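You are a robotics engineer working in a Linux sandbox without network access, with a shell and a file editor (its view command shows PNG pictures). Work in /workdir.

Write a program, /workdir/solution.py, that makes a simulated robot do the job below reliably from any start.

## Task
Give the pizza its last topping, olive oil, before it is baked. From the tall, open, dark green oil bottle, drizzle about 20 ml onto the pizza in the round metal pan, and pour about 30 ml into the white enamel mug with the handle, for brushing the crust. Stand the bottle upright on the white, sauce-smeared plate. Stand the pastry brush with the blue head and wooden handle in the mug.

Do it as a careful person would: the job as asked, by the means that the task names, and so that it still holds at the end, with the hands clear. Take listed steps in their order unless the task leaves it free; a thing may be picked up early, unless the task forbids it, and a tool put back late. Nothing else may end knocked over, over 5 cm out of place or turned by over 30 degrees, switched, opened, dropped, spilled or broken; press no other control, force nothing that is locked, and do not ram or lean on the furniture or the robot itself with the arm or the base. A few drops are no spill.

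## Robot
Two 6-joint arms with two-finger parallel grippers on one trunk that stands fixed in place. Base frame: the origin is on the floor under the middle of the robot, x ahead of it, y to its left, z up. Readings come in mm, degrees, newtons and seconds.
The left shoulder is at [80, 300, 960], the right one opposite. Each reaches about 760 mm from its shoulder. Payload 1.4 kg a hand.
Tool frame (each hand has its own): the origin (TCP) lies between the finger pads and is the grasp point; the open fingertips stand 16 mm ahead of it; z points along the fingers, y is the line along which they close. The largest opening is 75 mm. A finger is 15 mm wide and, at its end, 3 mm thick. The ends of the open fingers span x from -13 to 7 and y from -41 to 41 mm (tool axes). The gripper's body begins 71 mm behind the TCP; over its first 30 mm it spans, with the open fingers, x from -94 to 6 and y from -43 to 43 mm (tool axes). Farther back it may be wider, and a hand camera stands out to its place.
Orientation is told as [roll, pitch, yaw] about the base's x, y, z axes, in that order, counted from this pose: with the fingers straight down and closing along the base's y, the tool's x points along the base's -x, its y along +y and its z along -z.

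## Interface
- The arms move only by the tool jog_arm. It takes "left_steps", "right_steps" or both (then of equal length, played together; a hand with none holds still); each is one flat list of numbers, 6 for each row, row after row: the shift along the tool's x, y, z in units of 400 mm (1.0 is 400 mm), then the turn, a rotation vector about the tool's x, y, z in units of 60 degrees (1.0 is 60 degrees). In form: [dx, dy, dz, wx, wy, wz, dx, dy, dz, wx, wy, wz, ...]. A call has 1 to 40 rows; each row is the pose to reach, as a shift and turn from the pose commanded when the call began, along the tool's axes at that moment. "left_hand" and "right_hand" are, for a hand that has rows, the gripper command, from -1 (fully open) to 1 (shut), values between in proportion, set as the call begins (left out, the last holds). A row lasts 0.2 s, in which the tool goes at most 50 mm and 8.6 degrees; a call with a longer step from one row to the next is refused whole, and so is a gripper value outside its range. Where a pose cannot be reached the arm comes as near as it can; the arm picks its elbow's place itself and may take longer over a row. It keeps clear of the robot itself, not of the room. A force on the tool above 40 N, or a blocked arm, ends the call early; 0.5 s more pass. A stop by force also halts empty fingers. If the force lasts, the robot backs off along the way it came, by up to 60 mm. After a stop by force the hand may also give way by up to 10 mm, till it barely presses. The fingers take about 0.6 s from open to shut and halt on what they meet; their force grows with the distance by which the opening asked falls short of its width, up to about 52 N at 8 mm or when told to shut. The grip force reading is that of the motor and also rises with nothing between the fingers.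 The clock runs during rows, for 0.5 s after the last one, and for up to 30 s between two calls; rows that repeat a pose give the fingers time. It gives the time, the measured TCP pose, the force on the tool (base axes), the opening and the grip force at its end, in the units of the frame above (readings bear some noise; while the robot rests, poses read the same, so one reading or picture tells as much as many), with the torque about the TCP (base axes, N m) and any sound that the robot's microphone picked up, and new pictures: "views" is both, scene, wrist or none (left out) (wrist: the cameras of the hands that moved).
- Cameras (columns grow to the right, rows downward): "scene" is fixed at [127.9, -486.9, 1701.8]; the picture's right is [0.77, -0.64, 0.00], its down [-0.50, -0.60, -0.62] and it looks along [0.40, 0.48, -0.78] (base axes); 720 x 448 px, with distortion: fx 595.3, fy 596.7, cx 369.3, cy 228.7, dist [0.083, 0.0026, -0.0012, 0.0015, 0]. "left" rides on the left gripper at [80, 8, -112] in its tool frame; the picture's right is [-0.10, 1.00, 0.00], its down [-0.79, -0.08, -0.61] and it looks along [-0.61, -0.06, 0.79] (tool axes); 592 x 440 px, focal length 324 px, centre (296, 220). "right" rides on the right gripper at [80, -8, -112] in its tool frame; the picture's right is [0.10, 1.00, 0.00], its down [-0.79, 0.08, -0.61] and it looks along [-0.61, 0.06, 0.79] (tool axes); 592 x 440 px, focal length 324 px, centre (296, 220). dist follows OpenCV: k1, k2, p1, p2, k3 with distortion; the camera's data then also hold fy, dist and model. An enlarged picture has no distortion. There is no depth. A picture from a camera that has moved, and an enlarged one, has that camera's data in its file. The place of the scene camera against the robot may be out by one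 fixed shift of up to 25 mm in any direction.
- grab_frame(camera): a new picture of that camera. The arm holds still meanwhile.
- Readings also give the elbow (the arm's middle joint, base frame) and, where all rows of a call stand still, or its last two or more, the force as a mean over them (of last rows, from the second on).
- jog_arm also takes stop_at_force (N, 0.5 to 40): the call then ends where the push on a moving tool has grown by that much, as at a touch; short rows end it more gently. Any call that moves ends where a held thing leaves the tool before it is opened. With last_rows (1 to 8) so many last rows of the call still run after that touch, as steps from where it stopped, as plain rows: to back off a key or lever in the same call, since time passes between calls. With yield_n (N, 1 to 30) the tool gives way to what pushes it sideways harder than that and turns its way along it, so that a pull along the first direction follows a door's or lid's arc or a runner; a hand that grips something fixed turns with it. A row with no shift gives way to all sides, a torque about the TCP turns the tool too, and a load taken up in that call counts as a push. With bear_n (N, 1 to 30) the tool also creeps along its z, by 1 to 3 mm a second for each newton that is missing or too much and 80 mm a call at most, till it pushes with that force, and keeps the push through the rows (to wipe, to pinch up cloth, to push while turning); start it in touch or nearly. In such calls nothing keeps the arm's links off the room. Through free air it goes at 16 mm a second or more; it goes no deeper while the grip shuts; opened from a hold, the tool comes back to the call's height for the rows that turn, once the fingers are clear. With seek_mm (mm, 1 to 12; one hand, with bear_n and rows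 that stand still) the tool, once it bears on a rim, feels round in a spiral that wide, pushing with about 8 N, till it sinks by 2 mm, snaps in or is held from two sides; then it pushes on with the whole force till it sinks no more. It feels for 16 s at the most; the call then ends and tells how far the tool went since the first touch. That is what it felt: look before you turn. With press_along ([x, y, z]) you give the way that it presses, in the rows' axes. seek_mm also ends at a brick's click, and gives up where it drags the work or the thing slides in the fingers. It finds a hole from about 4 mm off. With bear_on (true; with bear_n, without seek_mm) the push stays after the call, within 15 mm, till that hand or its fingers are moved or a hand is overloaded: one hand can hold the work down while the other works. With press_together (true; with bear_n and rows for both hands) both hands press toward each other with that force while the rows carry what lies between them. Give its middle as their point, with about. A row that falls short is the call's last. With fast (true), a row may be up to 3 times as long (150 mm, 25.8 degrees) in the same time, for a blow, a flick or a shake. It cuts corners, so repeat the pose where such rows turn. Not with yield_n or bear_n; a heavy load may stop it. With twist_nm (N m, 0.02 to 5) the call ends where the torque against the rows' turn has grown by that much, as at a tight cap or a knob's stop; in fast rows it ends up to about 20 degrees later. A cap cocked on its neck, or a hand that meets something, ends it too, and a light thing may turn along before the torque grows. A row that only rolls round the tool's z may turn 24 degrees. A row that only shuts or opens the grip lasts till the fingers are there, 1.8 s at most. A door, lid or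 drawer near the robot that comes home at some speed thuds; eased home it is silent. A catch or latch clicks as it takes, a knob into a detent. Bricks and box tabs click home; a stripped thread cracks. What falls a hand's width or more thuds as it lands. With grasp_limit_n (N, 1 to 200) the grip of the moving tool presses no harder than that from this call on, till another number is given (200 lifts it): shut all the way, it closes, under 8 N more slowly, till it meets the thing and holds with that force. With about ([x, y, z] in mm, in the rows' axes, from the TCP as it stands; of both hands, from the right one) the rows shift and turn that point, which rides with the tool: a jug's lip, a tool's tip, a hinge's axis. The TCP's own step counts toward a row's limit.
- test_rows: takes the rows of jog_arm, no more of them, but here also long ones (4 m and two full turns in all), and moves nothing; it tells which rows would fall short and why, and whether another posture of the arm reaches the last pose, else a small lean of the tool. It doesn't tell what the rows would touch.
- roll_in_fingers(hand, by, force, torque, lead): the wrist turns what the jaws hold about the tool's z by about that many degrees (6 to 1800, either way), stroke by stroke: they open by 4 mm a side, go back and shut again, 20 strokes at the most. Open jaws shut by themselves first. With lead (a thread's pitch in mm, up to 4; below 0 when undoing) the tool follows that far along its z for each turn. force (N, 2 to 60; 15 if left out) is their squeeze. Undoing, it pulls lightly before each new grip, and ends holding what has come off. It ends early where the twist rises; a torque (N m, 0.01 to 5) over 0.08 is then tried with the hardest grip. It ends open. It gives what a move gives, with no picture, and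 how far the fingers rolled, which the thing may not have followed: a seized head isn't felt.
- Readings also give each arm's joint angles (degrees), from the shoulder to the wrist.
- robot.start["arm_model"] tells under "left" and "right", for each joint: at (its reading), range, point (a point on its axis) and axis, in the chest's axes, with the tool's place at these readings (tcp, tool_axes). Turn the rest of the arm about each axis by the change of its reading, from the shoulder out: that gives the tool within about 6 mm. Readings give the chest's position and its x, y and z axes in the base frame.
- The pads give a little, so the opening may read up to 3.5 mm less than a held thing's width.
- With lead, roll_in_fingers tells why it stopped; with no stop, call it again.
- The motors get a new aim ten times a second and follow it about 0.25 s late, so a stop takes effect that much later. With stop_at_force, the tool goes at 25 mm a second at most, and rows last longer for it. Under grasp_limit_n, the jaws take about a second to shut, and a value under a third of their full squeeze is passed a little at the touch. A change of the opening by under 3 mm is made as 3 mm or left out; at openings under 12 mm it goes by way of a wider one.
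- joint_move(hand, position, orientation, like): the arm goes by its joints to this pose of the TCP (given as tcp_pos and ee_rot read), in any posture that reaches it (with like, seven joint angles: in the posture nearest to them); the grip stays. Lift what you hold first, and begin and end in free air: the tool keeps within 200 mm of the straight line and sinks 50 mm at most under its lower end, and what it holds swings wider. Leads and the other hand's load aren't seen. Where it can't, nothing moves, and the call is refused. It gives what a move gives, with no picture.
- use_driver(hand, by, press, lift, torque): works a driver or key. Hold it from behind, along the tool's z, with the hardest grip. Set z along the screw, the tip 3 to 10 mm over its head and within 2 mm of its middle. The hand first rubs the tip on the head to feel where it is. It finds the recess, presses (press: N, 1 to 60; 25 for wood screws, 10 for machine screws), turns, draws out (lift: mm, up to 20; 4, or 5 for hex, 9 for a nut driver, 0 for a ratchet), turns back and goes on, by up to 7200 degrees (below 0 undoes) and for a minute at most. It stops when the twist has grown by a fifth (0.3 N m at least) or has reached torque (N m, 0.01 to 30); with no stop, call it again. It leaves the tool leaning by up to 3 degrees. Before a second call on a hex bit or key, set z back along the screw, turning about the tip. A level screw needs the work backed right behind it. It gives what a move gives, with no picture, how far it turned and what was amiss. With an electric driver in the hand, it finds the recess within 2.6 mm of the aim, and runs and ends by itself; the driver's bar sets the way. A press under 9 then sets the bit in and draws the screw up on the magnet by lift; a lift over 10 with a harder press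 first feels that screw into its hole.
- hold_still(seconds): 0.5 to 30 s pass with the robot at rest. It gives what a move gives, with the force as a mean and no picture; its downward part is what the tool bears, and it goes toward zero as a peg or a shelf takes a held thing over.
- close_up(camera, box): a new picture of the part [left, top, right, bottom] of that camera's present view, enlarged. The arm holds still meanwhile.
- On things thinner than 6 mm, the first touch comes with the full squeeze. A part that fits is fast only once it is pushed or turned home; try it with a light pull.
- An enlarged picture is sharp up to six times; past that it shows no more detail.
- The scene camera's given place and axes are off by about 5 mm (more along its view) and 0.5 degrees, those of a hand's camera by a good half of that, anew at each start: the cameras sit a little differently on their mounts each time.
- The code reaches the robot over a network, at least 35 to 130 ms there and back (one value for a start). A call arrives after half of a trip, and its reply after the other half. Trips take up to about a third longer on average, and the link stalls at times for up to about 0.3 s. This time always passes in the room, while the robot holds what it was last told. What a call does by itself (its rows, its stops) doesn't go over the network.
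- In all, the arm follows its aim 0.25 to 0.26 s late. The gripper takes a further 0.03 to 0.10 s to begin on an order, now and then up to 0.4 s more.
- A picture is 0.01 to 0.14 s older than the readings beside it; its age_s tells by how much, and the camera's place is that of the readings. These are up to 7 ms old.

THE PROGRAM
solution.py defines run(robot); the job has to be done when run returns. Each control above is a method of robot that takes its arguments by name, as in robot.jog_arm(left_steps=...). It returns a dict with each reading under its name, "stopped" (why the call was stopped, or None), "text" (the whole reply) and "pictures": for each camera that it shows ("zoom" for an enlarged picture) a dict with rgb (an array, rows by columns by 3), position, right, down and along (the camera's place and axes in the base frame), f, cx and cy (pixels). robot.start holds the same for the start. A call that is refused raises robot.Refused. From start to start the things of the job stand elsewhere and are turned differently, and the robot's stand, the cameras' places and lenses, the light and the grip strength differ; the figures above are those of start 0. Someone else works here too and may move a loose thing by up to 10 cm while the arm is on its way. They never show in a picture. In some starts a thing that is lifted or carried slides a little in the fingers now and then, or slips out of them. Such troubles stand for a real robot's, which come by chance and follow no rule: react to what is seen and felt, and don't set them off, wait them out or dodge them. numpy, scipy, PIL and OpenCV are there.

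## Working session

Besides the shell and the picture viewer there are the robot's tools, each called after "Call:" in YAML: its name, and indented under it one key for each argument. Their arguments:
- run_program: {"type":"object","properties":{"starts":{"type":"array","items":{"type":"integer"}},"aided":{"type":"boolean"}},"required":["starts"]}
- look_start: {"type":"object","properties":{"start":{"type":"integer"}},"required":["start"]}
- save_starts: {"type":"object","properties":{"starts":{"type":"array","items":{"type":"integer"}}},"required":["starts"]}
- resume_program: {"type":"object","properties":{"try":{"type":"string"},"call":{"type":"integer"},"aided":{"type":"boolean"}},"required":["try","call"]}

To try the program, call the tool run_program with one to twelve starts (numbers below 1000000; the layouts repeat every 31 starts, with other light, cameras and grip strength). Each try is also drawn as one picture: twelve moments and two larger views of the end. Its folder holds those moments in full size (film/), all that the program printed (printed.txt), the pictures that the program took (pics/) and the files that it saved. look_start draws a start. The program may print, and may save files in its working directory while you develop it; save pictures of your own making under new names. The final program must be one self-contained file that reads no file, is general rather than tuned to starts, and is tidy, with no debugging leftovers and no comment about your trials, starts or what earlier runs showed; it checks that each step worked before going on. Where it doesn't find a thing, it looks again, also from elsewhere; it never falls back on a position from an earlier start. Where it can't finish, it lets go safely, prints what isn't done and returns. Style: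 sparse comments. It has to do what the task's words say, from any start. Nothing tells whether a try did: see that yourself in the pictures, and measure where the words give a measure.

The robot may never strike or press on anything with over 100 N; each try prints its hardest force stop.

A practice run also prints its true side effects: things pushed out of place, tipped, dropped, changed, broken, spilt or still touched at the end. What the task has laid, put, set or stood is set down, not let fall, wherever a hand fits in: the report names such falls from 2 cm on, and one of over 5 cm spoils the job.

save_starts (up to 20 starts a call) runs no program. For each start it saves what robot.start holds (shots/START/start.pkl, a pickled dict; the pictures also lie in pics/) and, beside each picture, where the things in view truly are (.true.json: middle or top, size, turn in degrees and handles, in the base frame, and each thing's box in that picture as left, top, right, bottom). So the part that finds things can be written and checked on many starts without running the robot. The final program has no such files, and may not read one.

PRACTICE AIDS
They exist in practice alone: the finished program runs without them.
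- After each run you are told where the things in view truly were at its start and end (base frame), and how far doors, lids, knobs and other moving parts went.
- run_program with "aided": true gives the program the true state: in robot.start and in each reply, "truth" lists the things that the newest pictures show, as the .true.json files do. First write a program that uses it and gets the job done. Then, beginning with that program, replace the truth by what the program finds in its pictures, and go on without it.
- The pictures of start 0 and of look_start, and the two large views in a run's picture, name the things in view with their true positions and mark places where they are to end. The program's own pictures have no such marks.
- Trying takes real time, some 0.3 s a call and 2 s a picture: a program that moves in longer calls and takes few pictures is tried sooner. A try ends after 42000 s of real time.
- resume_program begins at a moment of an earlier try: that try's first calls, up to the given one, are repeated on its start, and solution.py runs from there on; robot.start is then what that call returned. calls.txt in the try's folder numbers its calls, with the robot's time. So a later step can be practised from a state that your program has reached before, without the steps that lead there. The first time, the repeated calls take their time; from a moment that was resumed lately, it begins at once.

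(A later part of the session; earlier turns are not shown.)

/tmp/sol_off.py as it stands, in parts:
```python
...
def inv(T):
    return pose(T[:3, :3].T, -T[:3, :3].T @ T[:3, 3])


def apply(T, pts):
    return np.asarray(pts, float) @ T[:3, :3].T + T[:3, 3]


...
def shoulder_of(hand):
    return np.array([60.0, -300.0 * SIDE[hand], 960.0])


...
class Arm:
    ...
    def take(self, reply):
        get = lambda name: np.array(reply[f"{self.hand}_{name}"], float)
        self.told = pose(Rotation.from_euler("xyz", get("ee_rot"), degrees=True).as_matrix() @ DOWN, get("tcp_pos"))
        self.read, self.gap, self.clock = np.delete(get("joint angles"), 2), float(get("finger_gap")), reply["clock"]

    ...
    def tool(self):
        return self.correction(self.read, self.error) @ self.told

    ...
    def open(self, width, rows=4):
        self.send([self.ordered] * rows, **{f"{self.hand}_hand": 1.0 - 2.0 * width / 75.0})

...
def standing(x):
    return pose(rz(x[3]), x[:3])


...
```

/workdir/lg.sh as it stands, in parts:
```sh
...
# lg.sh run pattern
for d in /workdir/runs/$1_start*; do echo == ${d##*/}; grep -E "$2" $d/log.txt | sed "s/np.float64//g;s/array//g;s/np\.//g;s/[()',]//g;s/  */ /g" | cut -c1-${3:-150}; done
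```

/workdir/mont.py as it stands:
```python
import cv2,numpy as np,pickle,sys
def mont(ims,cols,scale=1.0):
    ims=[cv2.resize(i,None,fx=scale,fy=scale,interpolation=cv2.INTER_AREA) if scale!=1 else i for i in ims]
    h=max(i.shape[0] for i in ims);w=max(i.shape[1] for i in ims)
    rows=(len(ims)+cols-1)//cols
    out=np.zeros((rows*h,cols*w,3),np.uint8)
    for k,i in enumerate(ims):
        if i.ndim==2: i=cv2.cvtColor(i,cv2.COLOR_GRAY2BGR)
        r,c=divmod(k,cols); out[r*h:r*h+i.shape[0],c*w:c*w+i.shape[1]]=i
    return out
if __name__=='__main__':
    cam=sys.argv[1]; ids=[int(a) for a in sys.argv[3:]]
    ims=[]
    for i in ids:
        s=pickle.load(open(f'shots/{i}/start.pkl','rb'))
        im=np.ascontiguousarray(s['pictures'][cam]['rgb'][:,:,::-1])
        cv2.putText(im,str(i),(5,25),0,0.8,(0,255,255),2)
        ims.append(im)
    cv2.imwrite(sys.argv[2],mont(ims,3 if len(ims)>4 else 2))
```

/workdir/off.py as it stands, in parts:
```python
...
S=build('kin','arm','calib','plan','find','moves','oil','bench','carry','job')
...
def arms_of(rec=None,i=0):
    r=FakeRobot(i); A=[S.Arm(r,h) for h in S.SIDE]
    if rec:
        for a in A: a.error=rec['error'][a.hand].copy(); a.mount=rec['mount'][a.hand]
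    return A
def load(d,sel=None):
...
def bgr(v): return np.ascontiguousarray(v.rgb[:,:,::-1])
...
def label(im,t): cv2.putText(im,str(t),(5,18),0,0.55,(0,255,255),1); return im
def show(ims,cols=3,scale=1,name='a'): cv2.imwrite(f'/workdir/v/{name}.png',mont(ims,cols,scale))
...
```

Call:
run_program:
  starts: [47,48,54,56,58,59]
  aided: true

```text
start 47: the program ran to its end; ended at 1747 s after 717 calls; force stops 0; side effects: none; picture: runs/021_start47/film.png
truly, at the start (base frame, mm): olive oil bottle middle [484.0, -151.0, 884.0], turned 12.0 degrees; pizza pan middle [741.0, 57.0, 763.0], turned 90.0 degrees; enamel mug middle [453.0, 97.0, 780.0], turned 127.0 degrees; side plate middle [728.0, -279.0, 750.0], turned -113.0 degrees; pastry brush middle [675.0, 380.0, 746.0], turned -164.0 degrees; onion sliver middle [617.0, -49.0, 767.0], turned 90.0 degrees; red pepper strip middle [683.0, -70.0, 756.0], turned 90.0 degrees; red pepper strip middle [654.0, -36.0, 756.0], turned 90.0 degrees; green pepper strip middle [616.0, 2.0, 757.0], turned 90.0 degrees; onion sliver middle [683.0, -36.0, 758.0], turned 89.0 degrees; garlic slice middle [697.0, -43.0, 755.0], turned 90.0 degrees; red pepper strip middle [715.0, -64.0, 756.0], turned 90.0 degrees; red pepper strip middle [691.0, -33.0, 757.0], turned 91.0 degrees; green pepper strip middle [603.0, 46.0, 757.0], turned 90.0 degrees; onion sliver middle [710.0, -46.0, 757.0], turned 87.0 degrees; green pepper strip middle [673.0, -4.0, 759.0], turned 90.0 degrees
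truly, at the end (base frame, mm): olive oil bottle middle [733.0, -279.0, 890.0], turned 2.0 degrees; pizza pan middle [741.0, 57.0, 763.0], turned 90.0 degrees; enamel mug middle [453.0, 97.0, 780.0], turned 127.0 degrees; side plate middle [728.0, -279.0, 750.0], turned -113.0 degrees; pastry brush middle [456.0, 47.0, 826.0], turned 81.0 degrees; large glass bowl middle [490.0, 580.0, 779.0], turned 90.0 degrees
Trouble: the right arm was halted: stopped in row 9 (right hand): the held thing left the tool; the commanded pose is now the measured one
Trouble: cannot see the oil's level
pan: 19.4 ml of oil
Trouble: the right arm was halted: stopped in row 9 (right hand): the held thing left the tool; the commanded pose is now the measured one
mug: 29.9 ml of oil
Trouble: the left arm was halted: stopped in row 26 (left hand): the held thing left the tool; the commanded pose is now the measured one
Done.

start 48: the program ran to its end; ended at 1533 s after 597 calls; force stops 0; side effects: none; picture: runs/021_start48/film.png
truly, at the start (base frame, mm): olive oil bottle middle [523.0, -250.0, 884.0], turned 84.0 degrees; pizza pan middle [691.0, 57.0, 763.0], turned 90.0 degrees; enamel mug middle [402.0, -27.0, 780.0], turned 55.0 degrees; side plate middle [741.0, -276.0, 750.0], turned -149.0 degrees; pastry brush middle [621.0, 338.0, 746.0], turned -149.0 degrees; mug top [393.0, -39.0, 744.0], turned 55.0 degrees; large glass bowl middle [440.0, 580.0, 779.0], turned 90.0 degrees; garlic slice middle [546.0, 111.0, 755.0], turned 90.0 degrees; green pepper strip middle [596.0, 165.0, 761.0], turned 90.0 degrees; red pepper strip middle [587.0, 139.0, 756.0], turned 90.0 degrees; red pepper strip middle [557.0, 92.0, 756.0], turned 90.0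 degrees; green pepper strip middle [580.0, 86.0, 759.0], turned 90.0 degrees; green pepper strip middle [553.0, 46.0, 757.0], turned 90.0 degrees
truly, at the end (base frame, mm): olive oil bottle middle [747.0, -274.0, 890.0], turned 92.0 degrees; pizza pan middle [691.0, 57.0, 763.0], turned 90.0 degrees; enamel mug middle [402.0, -27.0, 780.0], turned 55.0 degrees; side plate middle [741.0, -276.0, 750.0], turned -149.0 degrees; pastry brush middle [729.0, 340.0, 746.0], turned -134.0 degrees; mug top [393.0, -39.0, 744.0], turned 55.0 degrees; large glass bowl middle [440.0, 580.0, 779.0], turned 90.0 degrees
pan: 20.5 ml of oil
Trouble: the right arm was halted: stopped in row 8 (right hand): the held thing left the tool; the commanded pose is now the measured one
Trouble: the right arm was halted: stopped in row 1 (right hand): the held thing left the tool; the commanded pose is now the measured one
Trouble: cannot see the oil's level
Trouble: the right arm was halted: stopped in row 8 (right hand): the held thing left the tool; the commanded pose is now the measured one
mug: 27.3 ml of oil
Trouble: could not take the brush
Trouble: could not take the brush
Trouble: could not take the brush
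Trouble: could not take the brush
Trouble: could not take the brush
Trouble: could not take the brush
Trouble: could not take the brush
Not done: stand the brush in the mug

start 54: the program ran to its end; ended at 819 s after 318 calls; force stops 0; side effects: none; picture: runs/021_start54/film.png
truly, at the start (base frame, mm): olive oil bottle middle [446.0, -203.0, 884.0], turned -104.0 degrees; pizza pan middle [741.0, 107.0, 763.0], turned 90.0 degrees; enamel mug middle [451.0, 114.0, 780.0], turned -166.0 degrees; side plate middle [807.0, -221.0, 750.0], turned -171.0 degrees; pastry brush middle [492.0, 381.0, 746.0], turned 166.0 degrees; mug top [466.0, 118.0, 744.0], turned -166.0 degrees; green pepper strip middle [603.0, 96.0, 757.0], turned 90.0 degrees; red pepper strip middle [607.0, 142.0, 756.0], turned 90.0 degrees; red pepper strip middle [683.0, -20.0, 756.0], turned 90.0 degrees; red pepper strip middle [654.0, 14.0, 756.0], turned 90.0 degrees; rolling pin middle [800.0, -410.0, 761.0], turned 180.0 degrees; green pepper strip middle [630.0, 136.0, 759.0], turned 90.0 degrees; green pepper strip middle [616.0, 52.0, 757.0], turned 90.0 degrees; red pepper strip middle [637.0, 189.0, 756.0], turned 90.0 degrees; onion sliver middle [683.0, 14.0, 758.0], turned 89.0 degrees; red pepper strip middle [642.0, 163.0, 756.0], turned 90.0 degrees
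truly, at the end (base frame, mm): olive oil bottle middle [803.0, -220.0, 890.0], turned -83.0 degrees; pizza pan middle [741.0, 107.0, 763.0], turned 90.0 degrees; enamel mug middle [451.0, 115.0, 780.0], turned -166.0 degrees; side plate middle [807.0, -221.0, 750.0], turned -171.0 degrees; pastry brush middle [504.0, 121.0, 826.0], turned -178.0 degrees; mug top [466.0, 118.0, 744.0], turned -166.0 degrees; large glass bowl middle [490.0, 630.0, 779.0], turned 90.0 degrees
pan: 20.2 ml of oil
mug: 27.8 ml of oil
Trouble: the left arm was halted: stopped in row 9 (left hand): the held thing left the tool; the commanded pose is now the measured one
Done.

start 56: the program ran to its end; ended at 733 s after 286 calls; force stops 0; side effects: none; picture: runs/021_start56/film.png
truly, at the start (base frame, mm): olive oil bottle middle [396.0, -160.0, 884.0], turned 159.0 degrees; pizza pan middle [691.0, 107.0, 763.0], turned 90.0 degrees; enamel mug middle [448.0, 81.0, 780.0], turned 85.0 degrees; side plate middle [698.0, -244.0, 750.0], turned 113.0 degrees; pastry brush middle [550.0, 418.0, 746.0], turned 170.0 degrees; green pepper strip middle [553.0, 96.0, 757.0], turned 90.0 degrees; red pepper strip middle [557.0, 142.0, 756.0], turned 90.0 degrees; green pepper strip middle [566.0, 52.0, 757.0], turned 90.0 degrees; green pepper strip middle [580.0, 136.0, 759.0], turned 90.0 degrees; red pepper strip middle [589.0, 93.0, 757.0], turned 90.0 degrees; red pepper strip middle [592.0, 163.0, 756.0], turned 90.0 degrees; red pepper strip middle [587.0, 189.0, 756.0], turned 90.0 degrees; green pepper strip middle [596.0, 142.0, 756.0], turned 90.0 degrees; green pepper strip middle [601.0, 66.0, 757.0], turned 90.0 degrees; green pepper strip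 middle [596.0, 215.0, 761.0], turned 90.0 degrees; green pepper strip middle [612.0, 123.0, 760.0], turned 90.0 degrees
truly, at the end (base frame, mm): olive oil bottle middle [705.0, -243.0, 890.0], turned 95.0 degrees; pizza pan middle [691.0, 107.0, 763.0], turned 90.0 degrees; enamel mug middle [448.0, 81.0, 780.0], turned 84.0 degrees; side plate middle [698.0, -244.0, 750.0], turned 113.0 degrees; pastry brush middle [477.0, 90.0, 826.0], turned -142.0 degrees; large glass bowl middle [440.0, 630.0, 779.0], turned 90.0 degrees
pan: 18.7 ml of oil
mug: 29.6 ml of oil
Done.

start 58: the program ran to its end; ended at 619 s after 236 calls; force stops 0; side effects: none; picture: runs/021_start58/film.png
truly, at the start (base frame, mm): olive oil bottle middle [539.0, -331.0, 884.0], turned -16.0 degrees; pizza pan middle [641.0, 7.0, 763.0], turned 90.0 degrees; enamel mug middle [345.0, -31.0, 780.0], turned -148.0 degrees; side plate middle [750.0, -348.0, 750.0], turned -22.0 degrees; pastry brush middle [640.0, 267.0, 746.0], turned 19.0 degrees; mug top [358.0, -23.0, 744.0], turned -148.0 degrees; large glass bowl middle [390.0, 530.0, 779.0], turned 90.0 degrees; green pepper strip middle [546.0, 115.0, 761.0], turned 90.0 degrees; red pepper strip middle [537.0, 89.0, 756.0], turned 90.0 degrees; red pepper strip middle [507.0, 42.0, 756.0], turned 90.0 degrees; green pepper strip middle [530.0, 36.0, 759.0], turned 90.0 degrees; green pepper strip middle [576.0, 75.0, 758.0], turned 90.0 degrees; green pepper strip middle [546.0, 42.0, 756.0], turned 90.0 degrees
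truly, at the end (base frame, mm): olive oil bottle middle [758.0, -345.0, 890.0], turned -3.0 degrees; pizza pan middle [641.0, 7.0, 763.0], turned 90.0 degrees; enamel mug middle [344.0, -32.0, 780.0], turned -148.0 degrees; side plate middle [750.0, -348.0, 750.0], turned -22.0 degrees; pastry brush middle [330.0, -52.0, 826.0], turned 48.0 degrees; mug top [356.0, -24.0, 744.0], turned -148.0 degrees; large glass bowl middle [390.0, 530.0, 779.0], turned 90.0 degrees; green pepper strip middle [355.0, 722.0, 776.0], turned 91.0 degrees; green pepper strip middle [386.0, 734.0, 784.0], turned 90.0 degrees; red pepper strip middle [378.0, 746.0, 787.0], turned 89.0 degrees; green pepper strip middle [364.0, 734.0, 778.0], turned 90.0 degrees; green pepper strip middle [367.0, 760.0, 783.0], turned 89.0 degrees; green pepper strip middle [373.0, 748.0, 778.0], turned 89.0 degrees; red pepper strip middle [360.0, 773.0, 784.0], turned 89.0 degrees; red pepper strip middle [382.0, 760.0, 778.0], turned 90.0 degrees; pepper bowl middle [375.0, 750.0, 769.0], turned 90.0 degrees
pan: 19.5 ml of oil
mug: 29.8 ml of oil
Done.

start 59: the program ran to its end; ended at 660 s after 278 calls; force stops 0; side effects: none; picture: runs/021_start59/film.png
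truly, at the start (base frame, mm): olive oil bottle middle [456.0, -36.0, 884.0], turned -2.0 degrees; pizza pan middle [691.0, 107.0, 763.0], turned 90.0 degrees; enamel mug middle [388.0, 128.0, 780.0], turned 5.0 degrees; side plate middle [740.0, -238.0, 750.0], turned 61.0 degrees; pastry brush middle [542.0, 383.0, 746.0], turned 172.0 degrees; mug top [373.0, 127.0, 744.0], turned 5.0 degrees; onion sliver middle [603.0, -6.0, 758.0], turned 89.0 degrees; red pepper strip middle [557.0, 142.0, 756.0], turned 90.0 degrees; green pepper strip middle [553.0, 96.0, 757.0], turned 90.0 degrees; red pepper strip middle [633.0, -20.0, 756.0], turned 90.0 degrees; rolling pin middle [750.0, -410.0, 761.0], turned 180.0 degrees; red pepper strip middle [604.0, 14.0, 756.0], turned 90.0 degrees; green pepper strip middle [580.0, 136.0, 759.0], turned 90.0 degrees; red pepper strip middle [587.0, 189.0, 756.0], turned 90.0 degrees; green pepper strip middle [566.0, 52.0, 757.0], turned 90.0 degrees; red pepper strip middle [592.0, 163.0, 756.0], turned 90.0 degrees
truly, at the end (base frame, mm): olive oil bottle middle [743.0, -239.0, 890.0], turned -85.0 degrees; pizza pan middle [691.0, 107.0, 763.0], turned 90.0 degrees; enamel mug middle [388.0, 128.0, 780.0], turned 5.0 degrees; side plate middle [740.0, -238.0, 750.0], turned 61.0 degrees; pastry brush middle [411.0, 124.0, 825.0], turned 176.0 degrees; large glass bowl middle [440.0, 630.0, 779.0], turned 90.0 degrees
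pan: 20.3 ml of oil
mug: 27.6 ml of oil
Trouble: the right arm was halted: stopped in row 1 (left hand): the held thing left the tool; the commanded pose is now the measured one
Trouble: the left hand has lost its hold
Done.
```

```bash
cd /workdir; sed "s/np.float64//g;s/array//g;s/np\.//g;s/[()',]//g;s/  */ /g" runs/021_start48/log.txt | grep -vE "^(settle|glide|open|watch|fit_bottle)" | cut -c1-170 | tail -150
```

```text
fit_held [ 0.9 -0. -2. ] [ 0.7 -3.5 -0.1] 0.91 n68 c217 cpu0.4
oil_level 148.72638129248642 n68 c217 cpu0.1
measure V 423.3 {pan: [4.7 7.2 6. 2.6] mug: [-0.1 12.6 6.3 6.3 -0.1]} bias -0.30 [ 2.3 0. 155.5] 611.8 n68 c217 cpu0.6
recognise mug [402.5 -40.6 738.2 0. ] n69 c220 cpu0.0
recognise mug [402.5 -40.5 738.3 0. ] n70 c222 cpu0.0
STROKE mug extra 2.17 late 0.98 after 0.06 skew 15 [ -0.1 -0. 159.9] [-1.9 -1.4 -2.7] 633.7
fit_held [-0.3 -0.1 -4.4] [-0.6 0.4 -0.1] 0.93 n71 c228 cpu0.4
oil_level 148.82083506519857 n71 c228 cpu0.1
measure V 423.6 {pan: [4.7 7.2 6. 2.6] mug: [-0.1 12.6 6.3 6.3 -0.1 -0.3]} bias -0.21 [ 2.4 0. 159.9] 649.8 n71 c228 cpu0.5
recognise plate [ 748.4 -278.4 738.2 0. ] n72 c230 cpu0.1
sink True 690.2 [ 547.4 -254.7 895.6] [ -8.2 -2.9 -18.3] n72 c247 cpu0.0
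set_down bottle [ 541.7 -254.8 739.4 76.2] [[537.0 -251.0 884.0] 78.0 0] n72 c251 cpu0.1
put_back None n72 c251 cpu3.7
recognise bottle [ 546.6 -251.9 739.1 76.9] n74 c257 cpu0.5
recognise bottle [ 545.9 -254.2 738.9 76.9] n76 c260 cpu0.4
recognise bottle [ 545.6 -254.8 738.6 76.9] n78 c264 cpu0.5
pick right bottle True 61.5 n78 c270 cpu1.6
recover RAISED the right arm was halted: stopped in row 1 right hand: the held thing left the tool; the commanded pose is now the measured one
recognise bottle [ 526.1 -225.6 738.4 -33.8] n80 c286 cpu3.0
recover None n80 c286 cpu3.1
recognise bottle [ 539.1 -236.2 738.4 -16.5] n82 c291 cpu0.5
pick right bottle False 74.7 n82 c291 cpu0.6
recognise bottle [ 539.5 -240.1 739.4 -21.5] n84 c296 cpu0.4
recognise bottle [ 539. -241.6 739.1 -22.5] n86 c299 cpu0.5
recognise bottle [ 537.9 -242.8 739.1 -24.3] n88 c303 cpu0.4
pick right bottle True 66.9 n88 c305 cpu1.7
weigh 8.847757374525148 n88 c306 cpu0.0
fit_held [ 1.9 -2.4 -2. ] [0. 0.8 3.8] 0.36 n90 c308 cpu2.5
check_hold None [ 540. -239. 842.8 -23.6] [[532.0 -238.0 986.0] 82.0 1] n90 c308 cpu2.5
fit_held [-5.1 -4.1 -5.4] [-0.3 1.1 3.8] 0.34 n92 c313 cpu2.5
oil_level None n92 c313 cpu0.1
fit_held [ 1.7 2.3 -18.3] [ 0.5 -0.1 -6.5] 0.22 n94 c317 cpu2.1
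fit_held [-0.5 -0.9 -2.1] [0. 1.2 3.4] 0.43 n96 c321 cpu2.3
oil_level None n96 c321 cpu0.1
fit_held [ -7.5 -6.8 -10.2] [ 0.7 -0.8 5.1] 0.33 n98 c325 cpu2.2
oil_level None n98 c325 cpu0.1
fit_held [-3.7 -3.3 -5.5] [0.3 0.1 3.5] 0.33 n100 c329 cpu2.2
oil_level None n100 c329 cpu0.1
fit_held [ -1.7 -0.5 -15. ] [0.1 0.6 2.3] 0.23 n102 c333 cpu2.1
fit_held [-0.1 -0.3 -3.5] [0.1 1.2 3.8] 0.44 n104 c337 cpu2.2
oil_level None n104 c337 cpu0.1
fit_held [-5.9 -5.6 -7.6] [ 0.3 -0.4 4.9] 0.33 n106 c341 cpu2.2
oil_level None n106 c341 cpu0.1
measure RAISED cannot see the oils level
recognise plate [ 752.7 -277.1 738.7 0. ] n107 c345 cpu0.0
sink True 950.1 [ 542.2 -244.2 875.8] [ -4.3 1.4 -15.6] n107 c360 cpu0.0
set_down bottle [ 541.2 -242. 739.1 -24.1] [[533.0 -239.0 884.0] 78.0 0] n107 c364 cpu0.1
put_back None n107 c364 cpu4.3
recognise bottle None n109 c374 cpu2.4
recognise bottle None n110 c376 cpu3.8
recognise bottle [ 542. -238.7 737.6 77.5] n111 c378 cpu2.9
recover None n111 c378 cpu14.2
recognise bottle [ 541.5 -240.6 738.9 74.8] n113 c383 cpu0.5
recognise bottle [ 540.6 -243.3 738.9 74.2] n115 c388 cpu0.5
recognise bottle [ 540.1 -243.6 738.6 74. ] n117 c392 cpu0.5
pick right bottle True 61.8 n117 c396 cpu1.8
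sink True 1038.9 [ 564.1 -247.8 970.1] [ -0.9 -0.6 -10.5] n117 c403 cpu0.0
set_down bottle [ 563.6 -247.1 738.6 73.1] [[532.0 -221.0 884.0] 79.0 0] n117 c407 cpu0.0
let_down None n117 c407 cpu0.0
recognise bottle [ 540. -223.7 737.9 69.5] n119 c418 cpu2.6
recover None n119 c418 cpu2.8
recognise bottle [ 542.4 -222.9 739.1 75.2] n121 c423 cpu0.4
recognise bottle [ 540.9 -225.6 738.6 73.7] n123 c427 cpu0.5
recognise bottle [ 539.8 -225.4 739.1 74.2] n125 c432 cpu0.5
pick right bottle True 62.1 n125 c438 cpu1.8
weigh 8.5327582314938 n125 c439 cpu0.0
fit_held [-1. -1.7 -1.1] [0.1 0.3 0.5] 0.44 n127 c441 cpu2.4
check_hold None [ 546.2 -224.1 847.7 -15.9] [[532.0 -223.0 990.0] 79.0 1] n127 c441 cpu2.5
fit_held [-2.9 -1.3 -4.4] [-0.1 0.9 4.1] 0.44 n129 c446 cpu2.4
oil_level 149.03882216986665 n129 c446 cpu0.1
measure V 424.2 {pan: [4.7 7.2 6. 2.6] mug: [-0.1 12.6 6.3 6.3 -0.1 -0.3]} bias -0.46 [ 2.8 0. 139.5] 1137.8 n129 c446 cpu2.6
recognise mug [402.8 -41.5 738.4 0. ] n130 c449 cpu0.0
recognise mug [402.8 -41.6 738.4 0. ] n131 c451 cpu0.0
STROKE mug extra 2.03 late 0.95 after 0.48 skew 15 [ -0.4 1.1 160. ] [-0.4 -1. -1.8] 1162.3
fit_held [-0.5 -0.3 -9.5] [ 0.2 0.3 -3. ] 0.89 n132 c457 cpu0.5
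oil_level 148.16849021067424 n132 c457 cpu0.1
measure V 421.6 {pan: [4.7 7.2 6. 2.6] mug: [-0.1 12.6 6.3 6.3 -0.1 -0.3 2.6]} bias -0.54 [ 3.2 0. 149. ] 1178.1 n132 c457 cpu0.6
recognise plate [ 750.3 -279. 738.4 0. ] n133 c461 cpu0.0
recognise plate [ 750.3 -279.2 738.2 0. ] n134 c463 cpu0.0
sink True 1217.4 [ 755.6 -279.3 898.8] [ -2.1 0.2 -16.2] n134 c476 cpu0.0
set_down bottle [ 751.4 -279.7 747.2 91.8] [[747.0 -274.0 890.0] 92.0 0] n134 c480 cpu0.1
recognise bottle [ 763.4 -281.3 739.4 -178.5] n136 c485 cpu2.8
find_brush [ 630.2 336.1 743.1 -148.5] 0.9 n137 c488 cpu0.1
recognise brush [ 630.2 336.1 743.1 -148.5] n137 c488 cpu0.1
find_brush [ 704.8 364.6 743.1 -149.5] 0.76 n138 c494 cpu0.1
recognise brush [ 704.8 364.6 743.1 -149.5] n138 c494 cpu0.1
pick left brush False 75.0 n138 c495 cpu0.3
shift brush True n138 c495 cpu7.6
find_brush [ 704.4 366.6 743.1 -149.2] 0.87 n139 c497 cpu0.1
recognise brush [ 704.4 366.6 743.1 -149.2] n139 c497 cpu0.1
find_brush [ 704. 365.8 743.1 -149.2] 0.88 n140 c503 cpu0.1
recognise brush [ 704. 365.8 743.1 -149.2] n140 c503 cpu0.1
sink True 1291.3 [667.4 349.5 753.3] [ 4. -0.5 -13.4] n140 c507 cpu0.0
sink True 1294.2 [667.4 351. 752.1] [ 4.1 -2.1 -18.1] n140 c509 cpu0.0
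find_brush [ 703.3 366.8 743.1 -150. ] 0.87 n141 c515 cpu0.3
recognise brush [ 703.3 366.8 743.1 -150. ] n141 c515 cpu0.3
pick left brush False 75.0 n141 c515 cpu0.6
shift brush True n141 c515 cpu6.3
find_brush [ 703.4 364.6 743.1 -150.5] 0.89 n142 c517 cpu0.1
recognise brush [ 703.4 364.6 743.1 -150.5] n142 c517 cpu0.1
find_brush [ 705.3 364.5 743.1 -150.2] 0.88 n143 c521 cpu0.1
recognise brush [ 705.3 364.5 743.1 -150.2] n143 c521 cpu0.1
sink True 1325.7 [671.1 349. 753.2] [ 1.4 -0.6 -13.3] n143 c525 cpu0.0
sink True 1328.6 [669.7 351.6 751.7] [ 2.8 -3.2 -17.8] n143 c527 cpu0.0
find_brush [ 692.4 368.6 743.1 -147.2] 0.87 n144 c533 cpu0.3
recognise brush [ 692.4 368.6 743.1 -147.2] n144 c533 cpu0.3
pick left brush False 74.4 n144 c533 cpu0.6
shift brush True n144 c533 cpu6.9
find_brush [ 691.1 369.8 743.1 -147. ] 0.9 n145 c535 cpu0.1
recognise brush [ 691.1 369.8 743.1 -147. ] n145 c535 cpu0.1
find_brush [ 691.9 367.1 743.1 -147.5] 0.88 n146 c539 cpu0.1
recognise brush [ 691.9 367.1 743.1 -147.5] n146 c539 cpu0.1
sink True 1364.5 [653.8 352.8 756.4] [ 6.1 -0.8 -9.6] n146 c542 cpu0.0
sink True 1367.2 [657.7 352.2 753.9] [ 2.2 -0.2 -13. ] n146 c544 cpu0.0
find_brush [ 714.9 351.2 743.1 -140.8] 0.86 n147 c550 cpu0.3
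recognise brush [ 714.9 351.2 743.1 -140.8] n147 c550 cpu0.3
pick left brush False 75.0 n147 c550 cpu0.6
shift brush True n147 c550 cpu8.5
shift brush False n147 c550 cpu3.8
find_brush [ 715.5 345.4 743.1 -140.8] 0.87 n148 c552 cpu0.1
recognise brush [ 715.5 345.4 743.1 -140.8] n148 c552 cpu0.1
find_brush [ 715.8 345. 743.1 -140.8] 0.81 n149 c557 cpu0.1
recognise brush [ 715.8 345. 743.1 -140.8] n149 c557 cpu0.1
sink True 1416.0 [660. 308.6 759.2] [ 4.1 -0.1 -12.3] n149 c560 cpu0.0
sink True 1418.7 [659. 310.6 756.5] [ 5. -2.1 -15.6] n149 c562 cpu0.0
find_brush [ 735.2 339.5 743.1 -133.2] 0.86 n150 c568 cpu0.3
recognise brush [ 735.2 339.5 743.1 -133.2] n150 c568 cpu0.3
pick left brush False 75.0 n150 c568 cpu0.7
shift brush True n150 c568 cpu12.9
shift brush False n150 c568 cpu1.5
shift brush False n150 c568 cpu5.4
recover None n150 c573 cpu0.0
shift brush False n150 c573 cpu2.3
shift brush False n150 c573 cpu4.8
recover None n150 c577 cpu0.0
shift brush False n150 c577 cpu2.3
shift brush False n150 c577 cpu4.8
recover None n150 c581 cpu0.0
shift brush False n150 c581 cpu2.3
shift brush False n150 c581 cpu4.7
recover None n150 c585 cpu0.0
shift brush False n150 c585 cpu2.4
shift brush False n150 c585 cpu5.1
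recover None n150 c589 cpu0.0
shift brush False n150 c589 cpu2.5
shift brush False n150 c589 cpu5.2
recover None n150 c593 cpu0.0
shift brush False n150 c593 cpu2.5
shift brush False n150 c593 cpu5.1
recover None n150 c597 cpu0.0
```

View /workdir/runs/021_start48/film.png

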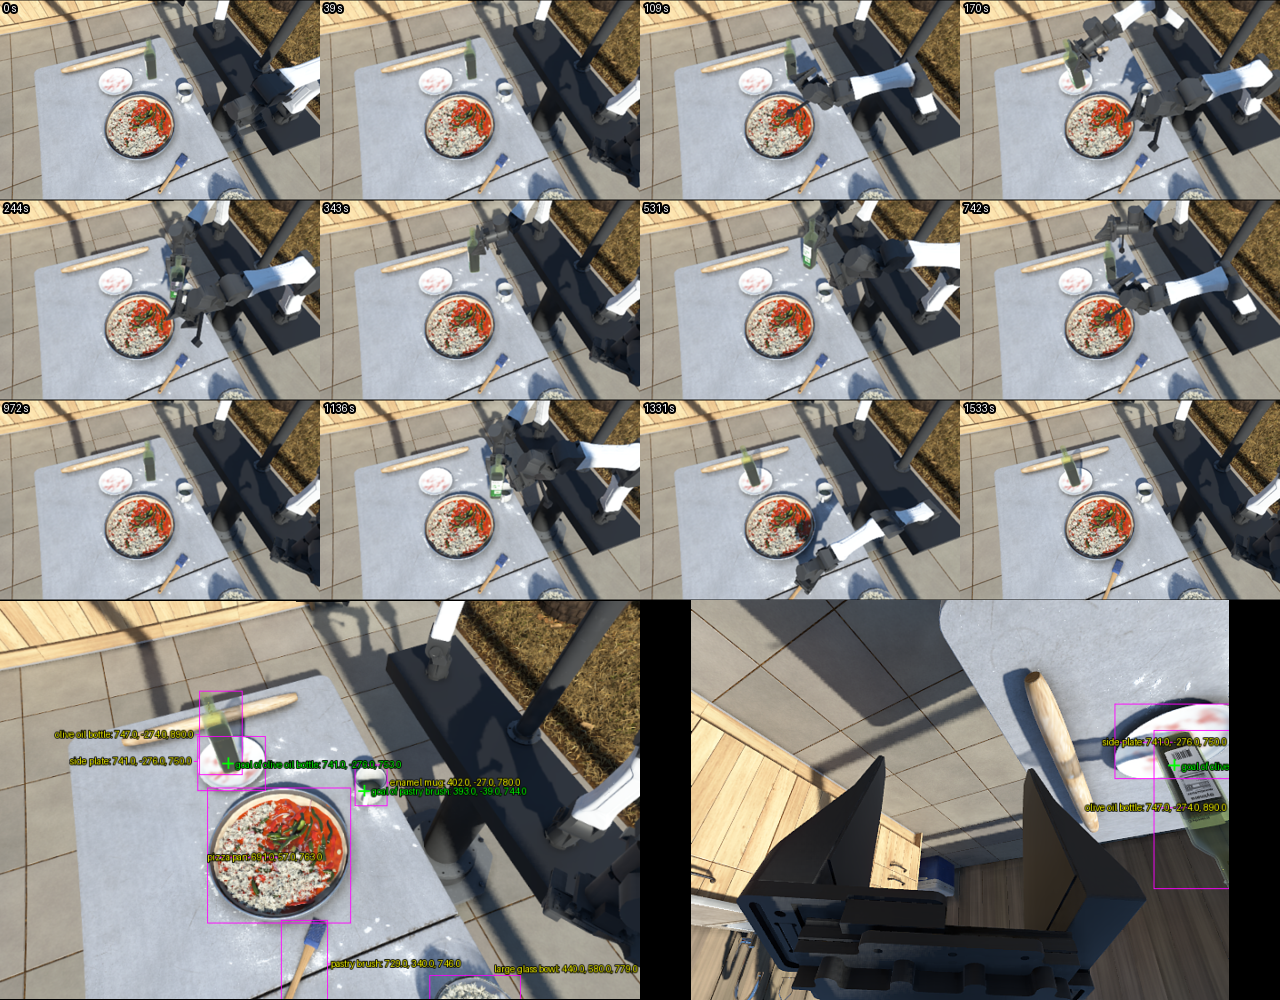

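```bash
cd /workdir; sed "s/np.float64//g;s/array//g;s/np\.//g;s/[()',]//g;s/  */ /g" runs/021_start48/log.txt | grep -E " n(139|14[0-9]|150) " | grep -vE "^(find_brush|watch|shift|recover)" | cut -c1-130 | head -90; python - <<'E'
from off import *
rec,A,V=load('runs/021_start48',lambda k,e:138<=k<=149)
for n,k,r in rec['calls'][503:512]: print(n,{a:b for a,b in k.items() if 'steps' not in a},r['clock'],r['left_tcp_pos'],r['left_ee_rot'],r['left_finger_gap'],r['left_ft_force'])
show([label(bgr(v),v.n) for v in V if v],4,0.66)
E
```

```text
recognise brush [ 704.4 366.6 743.1 -149.2] n139 c497 cpu0.1
glide left 1280.7 [657.4 348.2 795.4] [ 4.6 -1.4 -4.3] n139 c498 cpu0.0
settle left 1284.9 [661.7 347.4 789.6] [ 0.3 -0.7 1.5] n139 c502 cpu0.0
recognise brush [ 704. 365.8 743.1 -149.2] n140 c503 cpu0.1
open left 1287.0 44.1 [ 0.4 -0.5 1.7] n140 c504 cpu0.0
glide left 1288.8 [666.5 349.4 754.1] [ 4.9 -0.4 -0.2] n140 c505 cpu0.0
glide left 1290.1 [667.5 349.5 753.7] [ 3.9 -0.5 -7.8] n140 c506 cpu0.0
glide left 1291.3 [667.4 349.5 753.3] [ 4. -0.5 -13.4] n140 c507 cpu0.0
sink True 1291.3 [667.4 349.5 753.3] [ 4. -0.5 -13.4] n140 c507 cpu0.0
open left 1293.0 29.4 [ 4.2 -2. -12.6] n140 c508 cpu0.0
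glide left 1294.2 [667.4 351. 752.1] [ 4.1 -2.1 -18.1] n140 c509 cpu0.0
sink True 1294.2 [667.4 351. 752.1] [ 4.1 -2.1 -18.1] n140 c509 cpu0.0
open left 1296.1 29.4 [ 3.7 -2.4 -18.2] n140 c510 cpu0.0
open left 1297.8 44.4 [ 0.2 3.3 -19.3] n140 c511 cpu0.0
open left 1301.9 75.0 [ 7.6 -2.5 7.2] n140 c513 cpu0.0
recognise brush [ 703.3 366.8 743.1 -150. ] n141 c515 cpu0.3
pick left brush False 75.0 n141 c515 cpu0.6
recognise brush [ 703.4 364.6 743.1 -150.5] n142 c517 cpu0.1
glide left 1317.5 [655.6 351.2 798.1] [ 5. -5.5 -7. ] n142 c518 cpu0.0
settle left 1319.6 [661.2 346.9 791.2] [-0.5 -1.2 -0.1] n142 c520 cpu0.0
recognise brush [ 705.3 364.5 743.1 -150.2] n143 c521 cpu0.1
open left 1321.5 44.1 [ 0.3 -0.7 0.3] n143 c522 cpu0.0
glide left 1323.4 [670.6 350.1 755.7] [ 1.9 -1.7 -1.7] n143 c523 cpu0.0
glide left 1324.6 [671.2 349.5 754. ] [ 1.3 -1.2 -8.1] n143 c524 cpu0.0
glide left 1325.7 [671.1 349. 753.2] [ 1.4 -0.6 -13.3] n143 c525 cpu0.0
sink True 1325.7 [671.1 349. 753.2] [ 1.4 -0.6 -13.3] n143 c525 cpu0.0
open left 1327.3 26.1 [ 2.7 -2.7 -12.2] n143 c526 cpu0.0
glide left 1328.6 [669.7 351.6 751.7] [ 2.8 -3.2 -17.8] n143 c527 cpu0.0
sink True 1328.6 [669.7 351.6 751.7] [ 2.8 -3.2 -17.8] n143 c527 cpu0.0
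open left 1330.8 24.6 [ 2.2 -3.1 -17.9] n143 c528 cpu0.0
open left 1332.5 44.4 [ -1.8 1.9 -19.4] n143 c529 cpu0.0
open left 1336.6 74.4 [ 8.9 -1.5 5.4] n143 c531 cpu0.0
recognise brush [ 692.4 368.6 743.1 -147.2] n144 c533 cpu0.3
pick left brush False 74.4 n144 c533 cpu0.6
recognise brush [ 691.1 369.8 743.1 -147. ] n145 c535 cpu0.1
glide left 1357.1 [643.8 358.2 798.3] [ 5.6 -4.2 -5.9] n145 c536 cpu0.0
settle left 1359.2 [648.7 355. 791.6] [ 0.7 -1. 0.7] n145 c538 cpu0.0
recognise brush [ 691.9 367.1 743.1 -147.5] n146 c539 cpu0.1
open left 1361.2 44.4 [ 0.7 -0.7 1.6] n146 c540 cpu0.0
glide left 1363.2 [654.2 353.3 757.5] [ 5.7 -1.3 -2.6] n146 c541 cpu0.0
glide left 1364.5 [653.8 352.8 756.4] [ 6.1 -0.8 -9.6] n146 c542 cpu0.0
sink True 1364.5 [653.8 352.8 756.4] [ 6.1 -0.8 -9.6] n146 c542 cpu0.0
open left 1366.1 26.4 [ 3.1 -0.8 -7.9] n146 c543 cpu0.0
glide left 1367.2 [657.7 352.2 753.9] [ 2.2 -0.2 -13. ] n146 c544 cpu0.0
sink True 1367.2 [657.7 352.2 753.9] [ 2.2 -0.2 -13. ] n146 c544 cpu0.0
open left 1369.4 0.0 [ -4.5 -2. -11.1] n146 c545 cpu0.0
open left 1371.1 43.8 [-10.3 6.5 -15.4] n146 c546 cpu0.0
open left 1375.2 75.0 [6.4 0.9 4.6] n146 c548 cpu0.0
recognise brush [ 714.9 351.2 743.1 -140.8] n147 c550 cpu0.3
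pick left brush False 75.0 n147 c550 cpu0.6
recognise brush [ 715.5 345.4 743.1 -140.8] n148 c552 cpu0.1
glide left 1407.8 [649.4 312.9 801.3] [ 4.7 -5.5 -9. ] n148 c553 cpu0.0
settle left 1411.0 [655.4 307.1 792.7] [-1.3 0.3 -0.4] n148 c556 cpu0.0
recognise brush [ 715.8 345. 743.1 -140.8] n149 c557 cpu0.1
open left 1412.9 63.9 [-1.8 0.4 -0.7] n149 c558 cpu0.0
glide left 1414.7 [660.3 309.8 759.7] [ 3.8 -1.3 -4.9] n149 c559 cpu0.0
glide left 1416.0 [660. 308.6 759.2] [ 4.1 -0.1 -12.3] n149 c560 cpu0.0
sink True 1416.0 [660. 308.6 759.2] [ 4.1 -0.1 -12.3] n149 c560 cpu0.0
open left 1417.6 44.1 [ 4.9 -2.2 -9.7] n149 c561 cpu0.0
glide left 1418.7 [659. 310.6 756.5] [ 5. -2.1 -15.6] n149 c562 cpu0.0
sink True 1418.7 [659. 310.6 756.5] [ 5. -2.1 -15.6] n149 c562 cpu0.0
open left 1420.9 0.0 [ -4.7 -3.4 -18.5] n149 c563 cpu0.0
open left 1422.8 63.9 [-10.9 2.1 -19.2] n149 c564 cpu0.0
open left 1426.9 75.0 [ 6.7 -0.3 5.5] n149 c566 cpu0.0
recognise brush [ 735.2 339.5 743.1 -133.2] n150 c568 cpu0.3
pick left brush False 75.0 n150 c568 cpu0.7
open left 1442.3 75.0 [ 7.2 -1.8 0. ] n150 c569 cpu0.0
open left 1443.8 75.0 [ 7.4 -1.8 0. ] n150 c570 cpu0.0
open right 1445.3 75.0 [ 2.7 -1.3 0.8] n150 c571 cpu0.0
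open right 1446.7 75.0 [ 2.7 -1.3 0.8] n150 c572 cpu0.0
open left 1461.4 75.0 [ 7.5 4.5 -5. ] n150 c574 cpu0.0
open left 1462.8 75.0 [ 7.6 4.5 -5. ] n150 c575 cpu0.0
open right 1464.3 75.0 [ 2.7 -1.3 0.8] n150 c576 cpu0.0
open right 1465.9 75.0 [ 2.7 -1.3 0.7] n150 c577 cpu0.0
open left 1474.5 75.0 [ 7.8 4.5 -5. ] n150 c578 cpu0.0
open left 1476.2 75.0 [ 7.8 4.5 -5. ] n150 c579 cpu0.0
open right 1477.6 75.0 [ 2.8 -1.4 0.7] n150 c580 cpu0.0
open right 1479.1 75.0 [ 2.8 -1.4 0.7] n150 c581 cpu0.0
open left 1487.6 75.0 [ 7.9 4.3 -5.1] n150 c582 cpu0.0
open left 1489.0 75.0 [ 7.9 4.3 -5.1] n150 c583 cpu0.0
open right 1490.5 75.0 [ 2.8 -1.4 0.7] n150 c584 cpu0.0
open right 1491.9 75.0 [ 2.8 -1.4 0.7] n150 c585 cpu0.0
open left 1501.0 75.0 [ 8.1 4.3 -5.3] n150 c586 cpu0.0
open left 1502.5 75.0 [ 8.1 4.3 -5.3] n150 c587 cpu0.0
open right 1504.0 75.0 [ 2.8 -1.4 0.6] n150 c588 cpu0.0
open right 1505.4 75.0 [ 2.8 -1.4 0.6] n150 c589 cpu0.0
open left 1514.7 75.0 [ 8.3 4.3 -5.2] n150 c590 cpu0.0
open left 1516.2 75.0 [ 8.3 4.4 -5.3] n150 c591 cpu0.0
open right 1517.6 75.0 [ 2.9 -1.5 0.6] n150 c592 cpu0.0
open right 1519.1 75.0 [ 2.9 -1.5 0.6] n150 c593 cpu0.0
jog_arm {'left_hand': -0.17333333333333334} 1287.0 [653.5, 345.3, 793.9] [-6.0, -30.5, 34.9] 44.1 [-1.9, -0.1, 0.6]
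jog_arm {} 1288.8 [658.5, 347.4, 758.7] [-5.6, -29.9, 34.8] 44.1 [-11.8, -0.7, 1.9]
jog_arm {} 1290.1 [659.5, 347.5, 758.3] [-5.7, -30.0, 34.9] 44.1 [-3.4, -1.1, 4.2]
jog_arm {} 1291.3 [659.4, 347.5, 757.9] [-5.7, -30.0, 34.9] 44.1 [-2.8, -0.9, 6.7]
jog_arm {'left_hand': 0.30666666666666664} 1293.0 [659.2, 349.0, 757.2] [-5.5, -30.3, 34.8] 29.4 [1.0, -0.2, 6.2]
jog_arm {} 1294.2 [659.4, 349.0, 756.7] [-5.6, -30.4, 34.9] 29.4 [-0.6, -1.4, 8.9]
jog_arm {'left_hand': 1.0} 1296.1 [659.8, 349.3, 756.7] [-5.6, -30.4, 34.9] 29.4 [-7.3, -1.5, 7.1]
jog_arm {'left_hand': -0.17333333333333334} 1297.8 [663.3, 343.7, 757.7] [-7.0, -30.5, 35.0] 44.4 [-6.6, -1.0, 7.2]
jog_arm {} 1300.2 [632.7, 342.0, 824.1] [-4.9, -29.5, 35.0] 44.4 [5.7, 1.3, -0.5]
```

View /workdir/v/a.png

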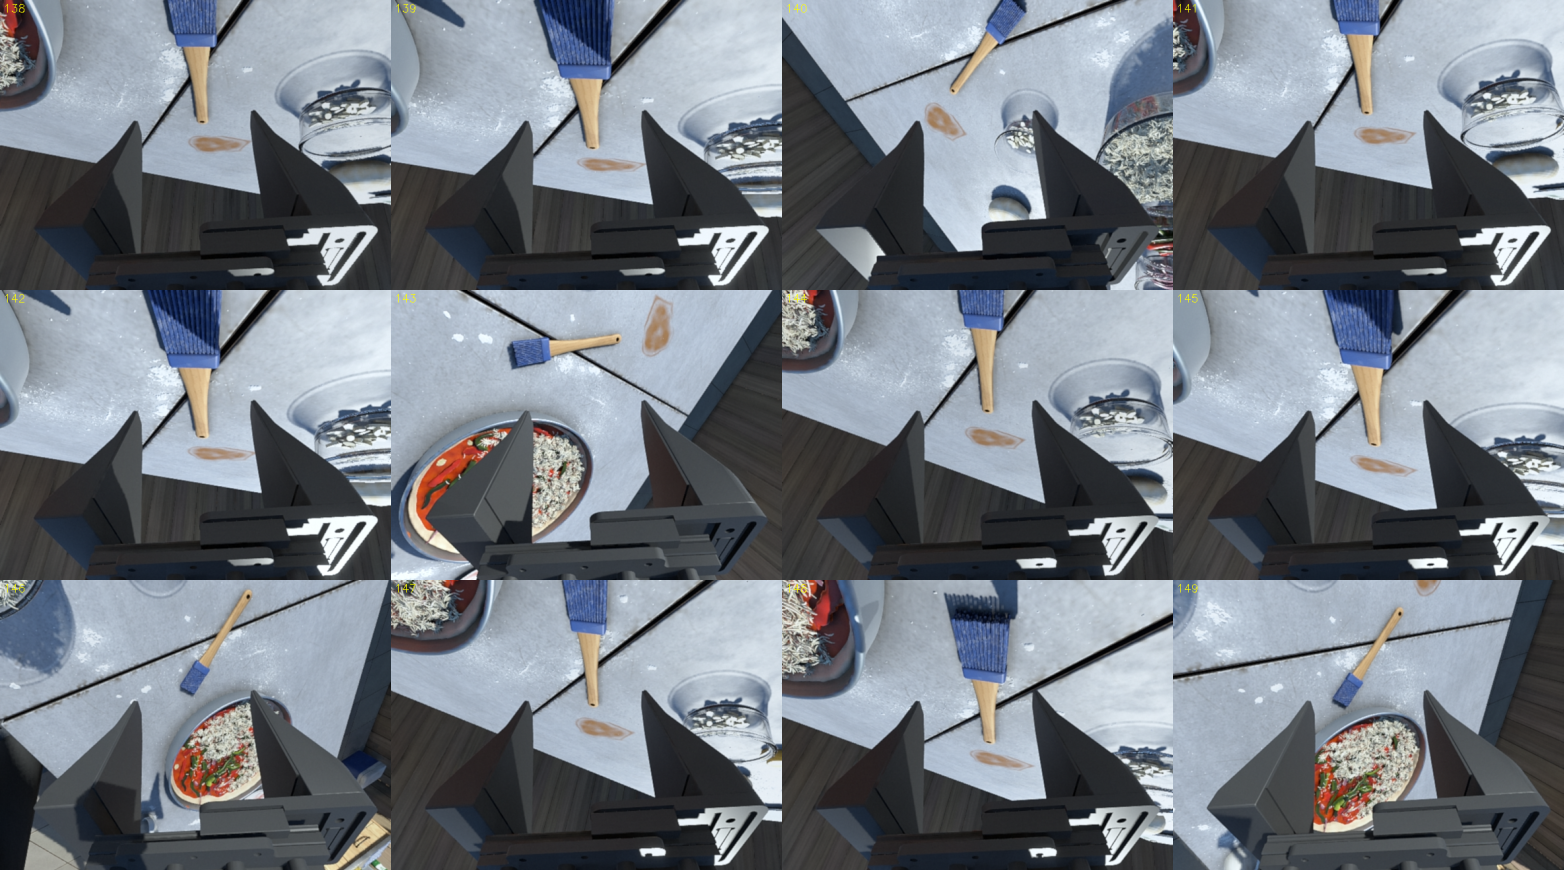

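```bash
cd /workdir; cat > t80.py <<'E'
from off import *
for d in sorted(glob.glob('runs/01[3-9]*')+glob.glob('runs/02*')):
    if not os.path.exists(d+'/rec.pkl'): continue
    rec=pickle.load(open(d+'/rec.pkl','rb')); A=arms_of(rec); last={}; out=[]; shut={'left':False,'right':False}
    for t in rec.get('truth0') or (): last[t['name']]=t
    K=None
    for i,(n,k,r) in enumerate(rec['calls']):
        for t in r.get('truth') or ():
            nm=t['name']
            if nm=='pastry brush': K=t
            if nm in last and nm in('pastry brush','olive oil bottle','enamel mug','side plate','pizza pan'):
                dd=np.array(t['centre'])-last[nm]['centre']
                if 25<np.linalg.norm(dd[:2])<115 and abs(dd[2])<2 and t['foot_top_z'][0]<742 and not last[nm].get('held'): out.append(f"MOVED {nm} {last[nm]['centre'][:2]} by {dd[:2]} yaw {last[nm]['yaw']}->{t['yaw']} c{i}")
            last[nm]=t
        for a in A:
            if k.get(a.hand+'_hand')==1.0:
                a.take(r); T=a.tool()
                for t in last.values():
                    if np.linalg.norm(np.array(t['centre'])-T[:3,3])<130 and a.gap>5: t['held']=True
                if T[2,3]<790 and K:
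                    B=S.standing([*K['centre'],K['yaw']]); R=B[:3,:3].T@T[:3,:3]
                    out.append('shut gap %.1f z %.1f lean %.0f roll %.0f tip(u,v) %s far %.0f'%(a.gap,T[2,3],np.degrees(np.arcsin(R[0,2])),np.degrees(np.arcsin(R[2,1])),S.apply(S.inv(B)@T,[0,0,14])[:2],np.linalg.norm((T[:3,3]-S.shoulder_of(a.hand))[:2])))
    if out: print(d[5:],*out,sep='\n    ')
E
python t80.py
```

```text
Traceback (most recent call last):
  File "/workdir/t80.py", line 19, in <module>
    if np.linalg.norm(np.array(t['centre'])-T[:3,3])<130 and a.gap>5: t['held']=True
                               ~^^^^^^^^^^
KeyError: 'centre'
```

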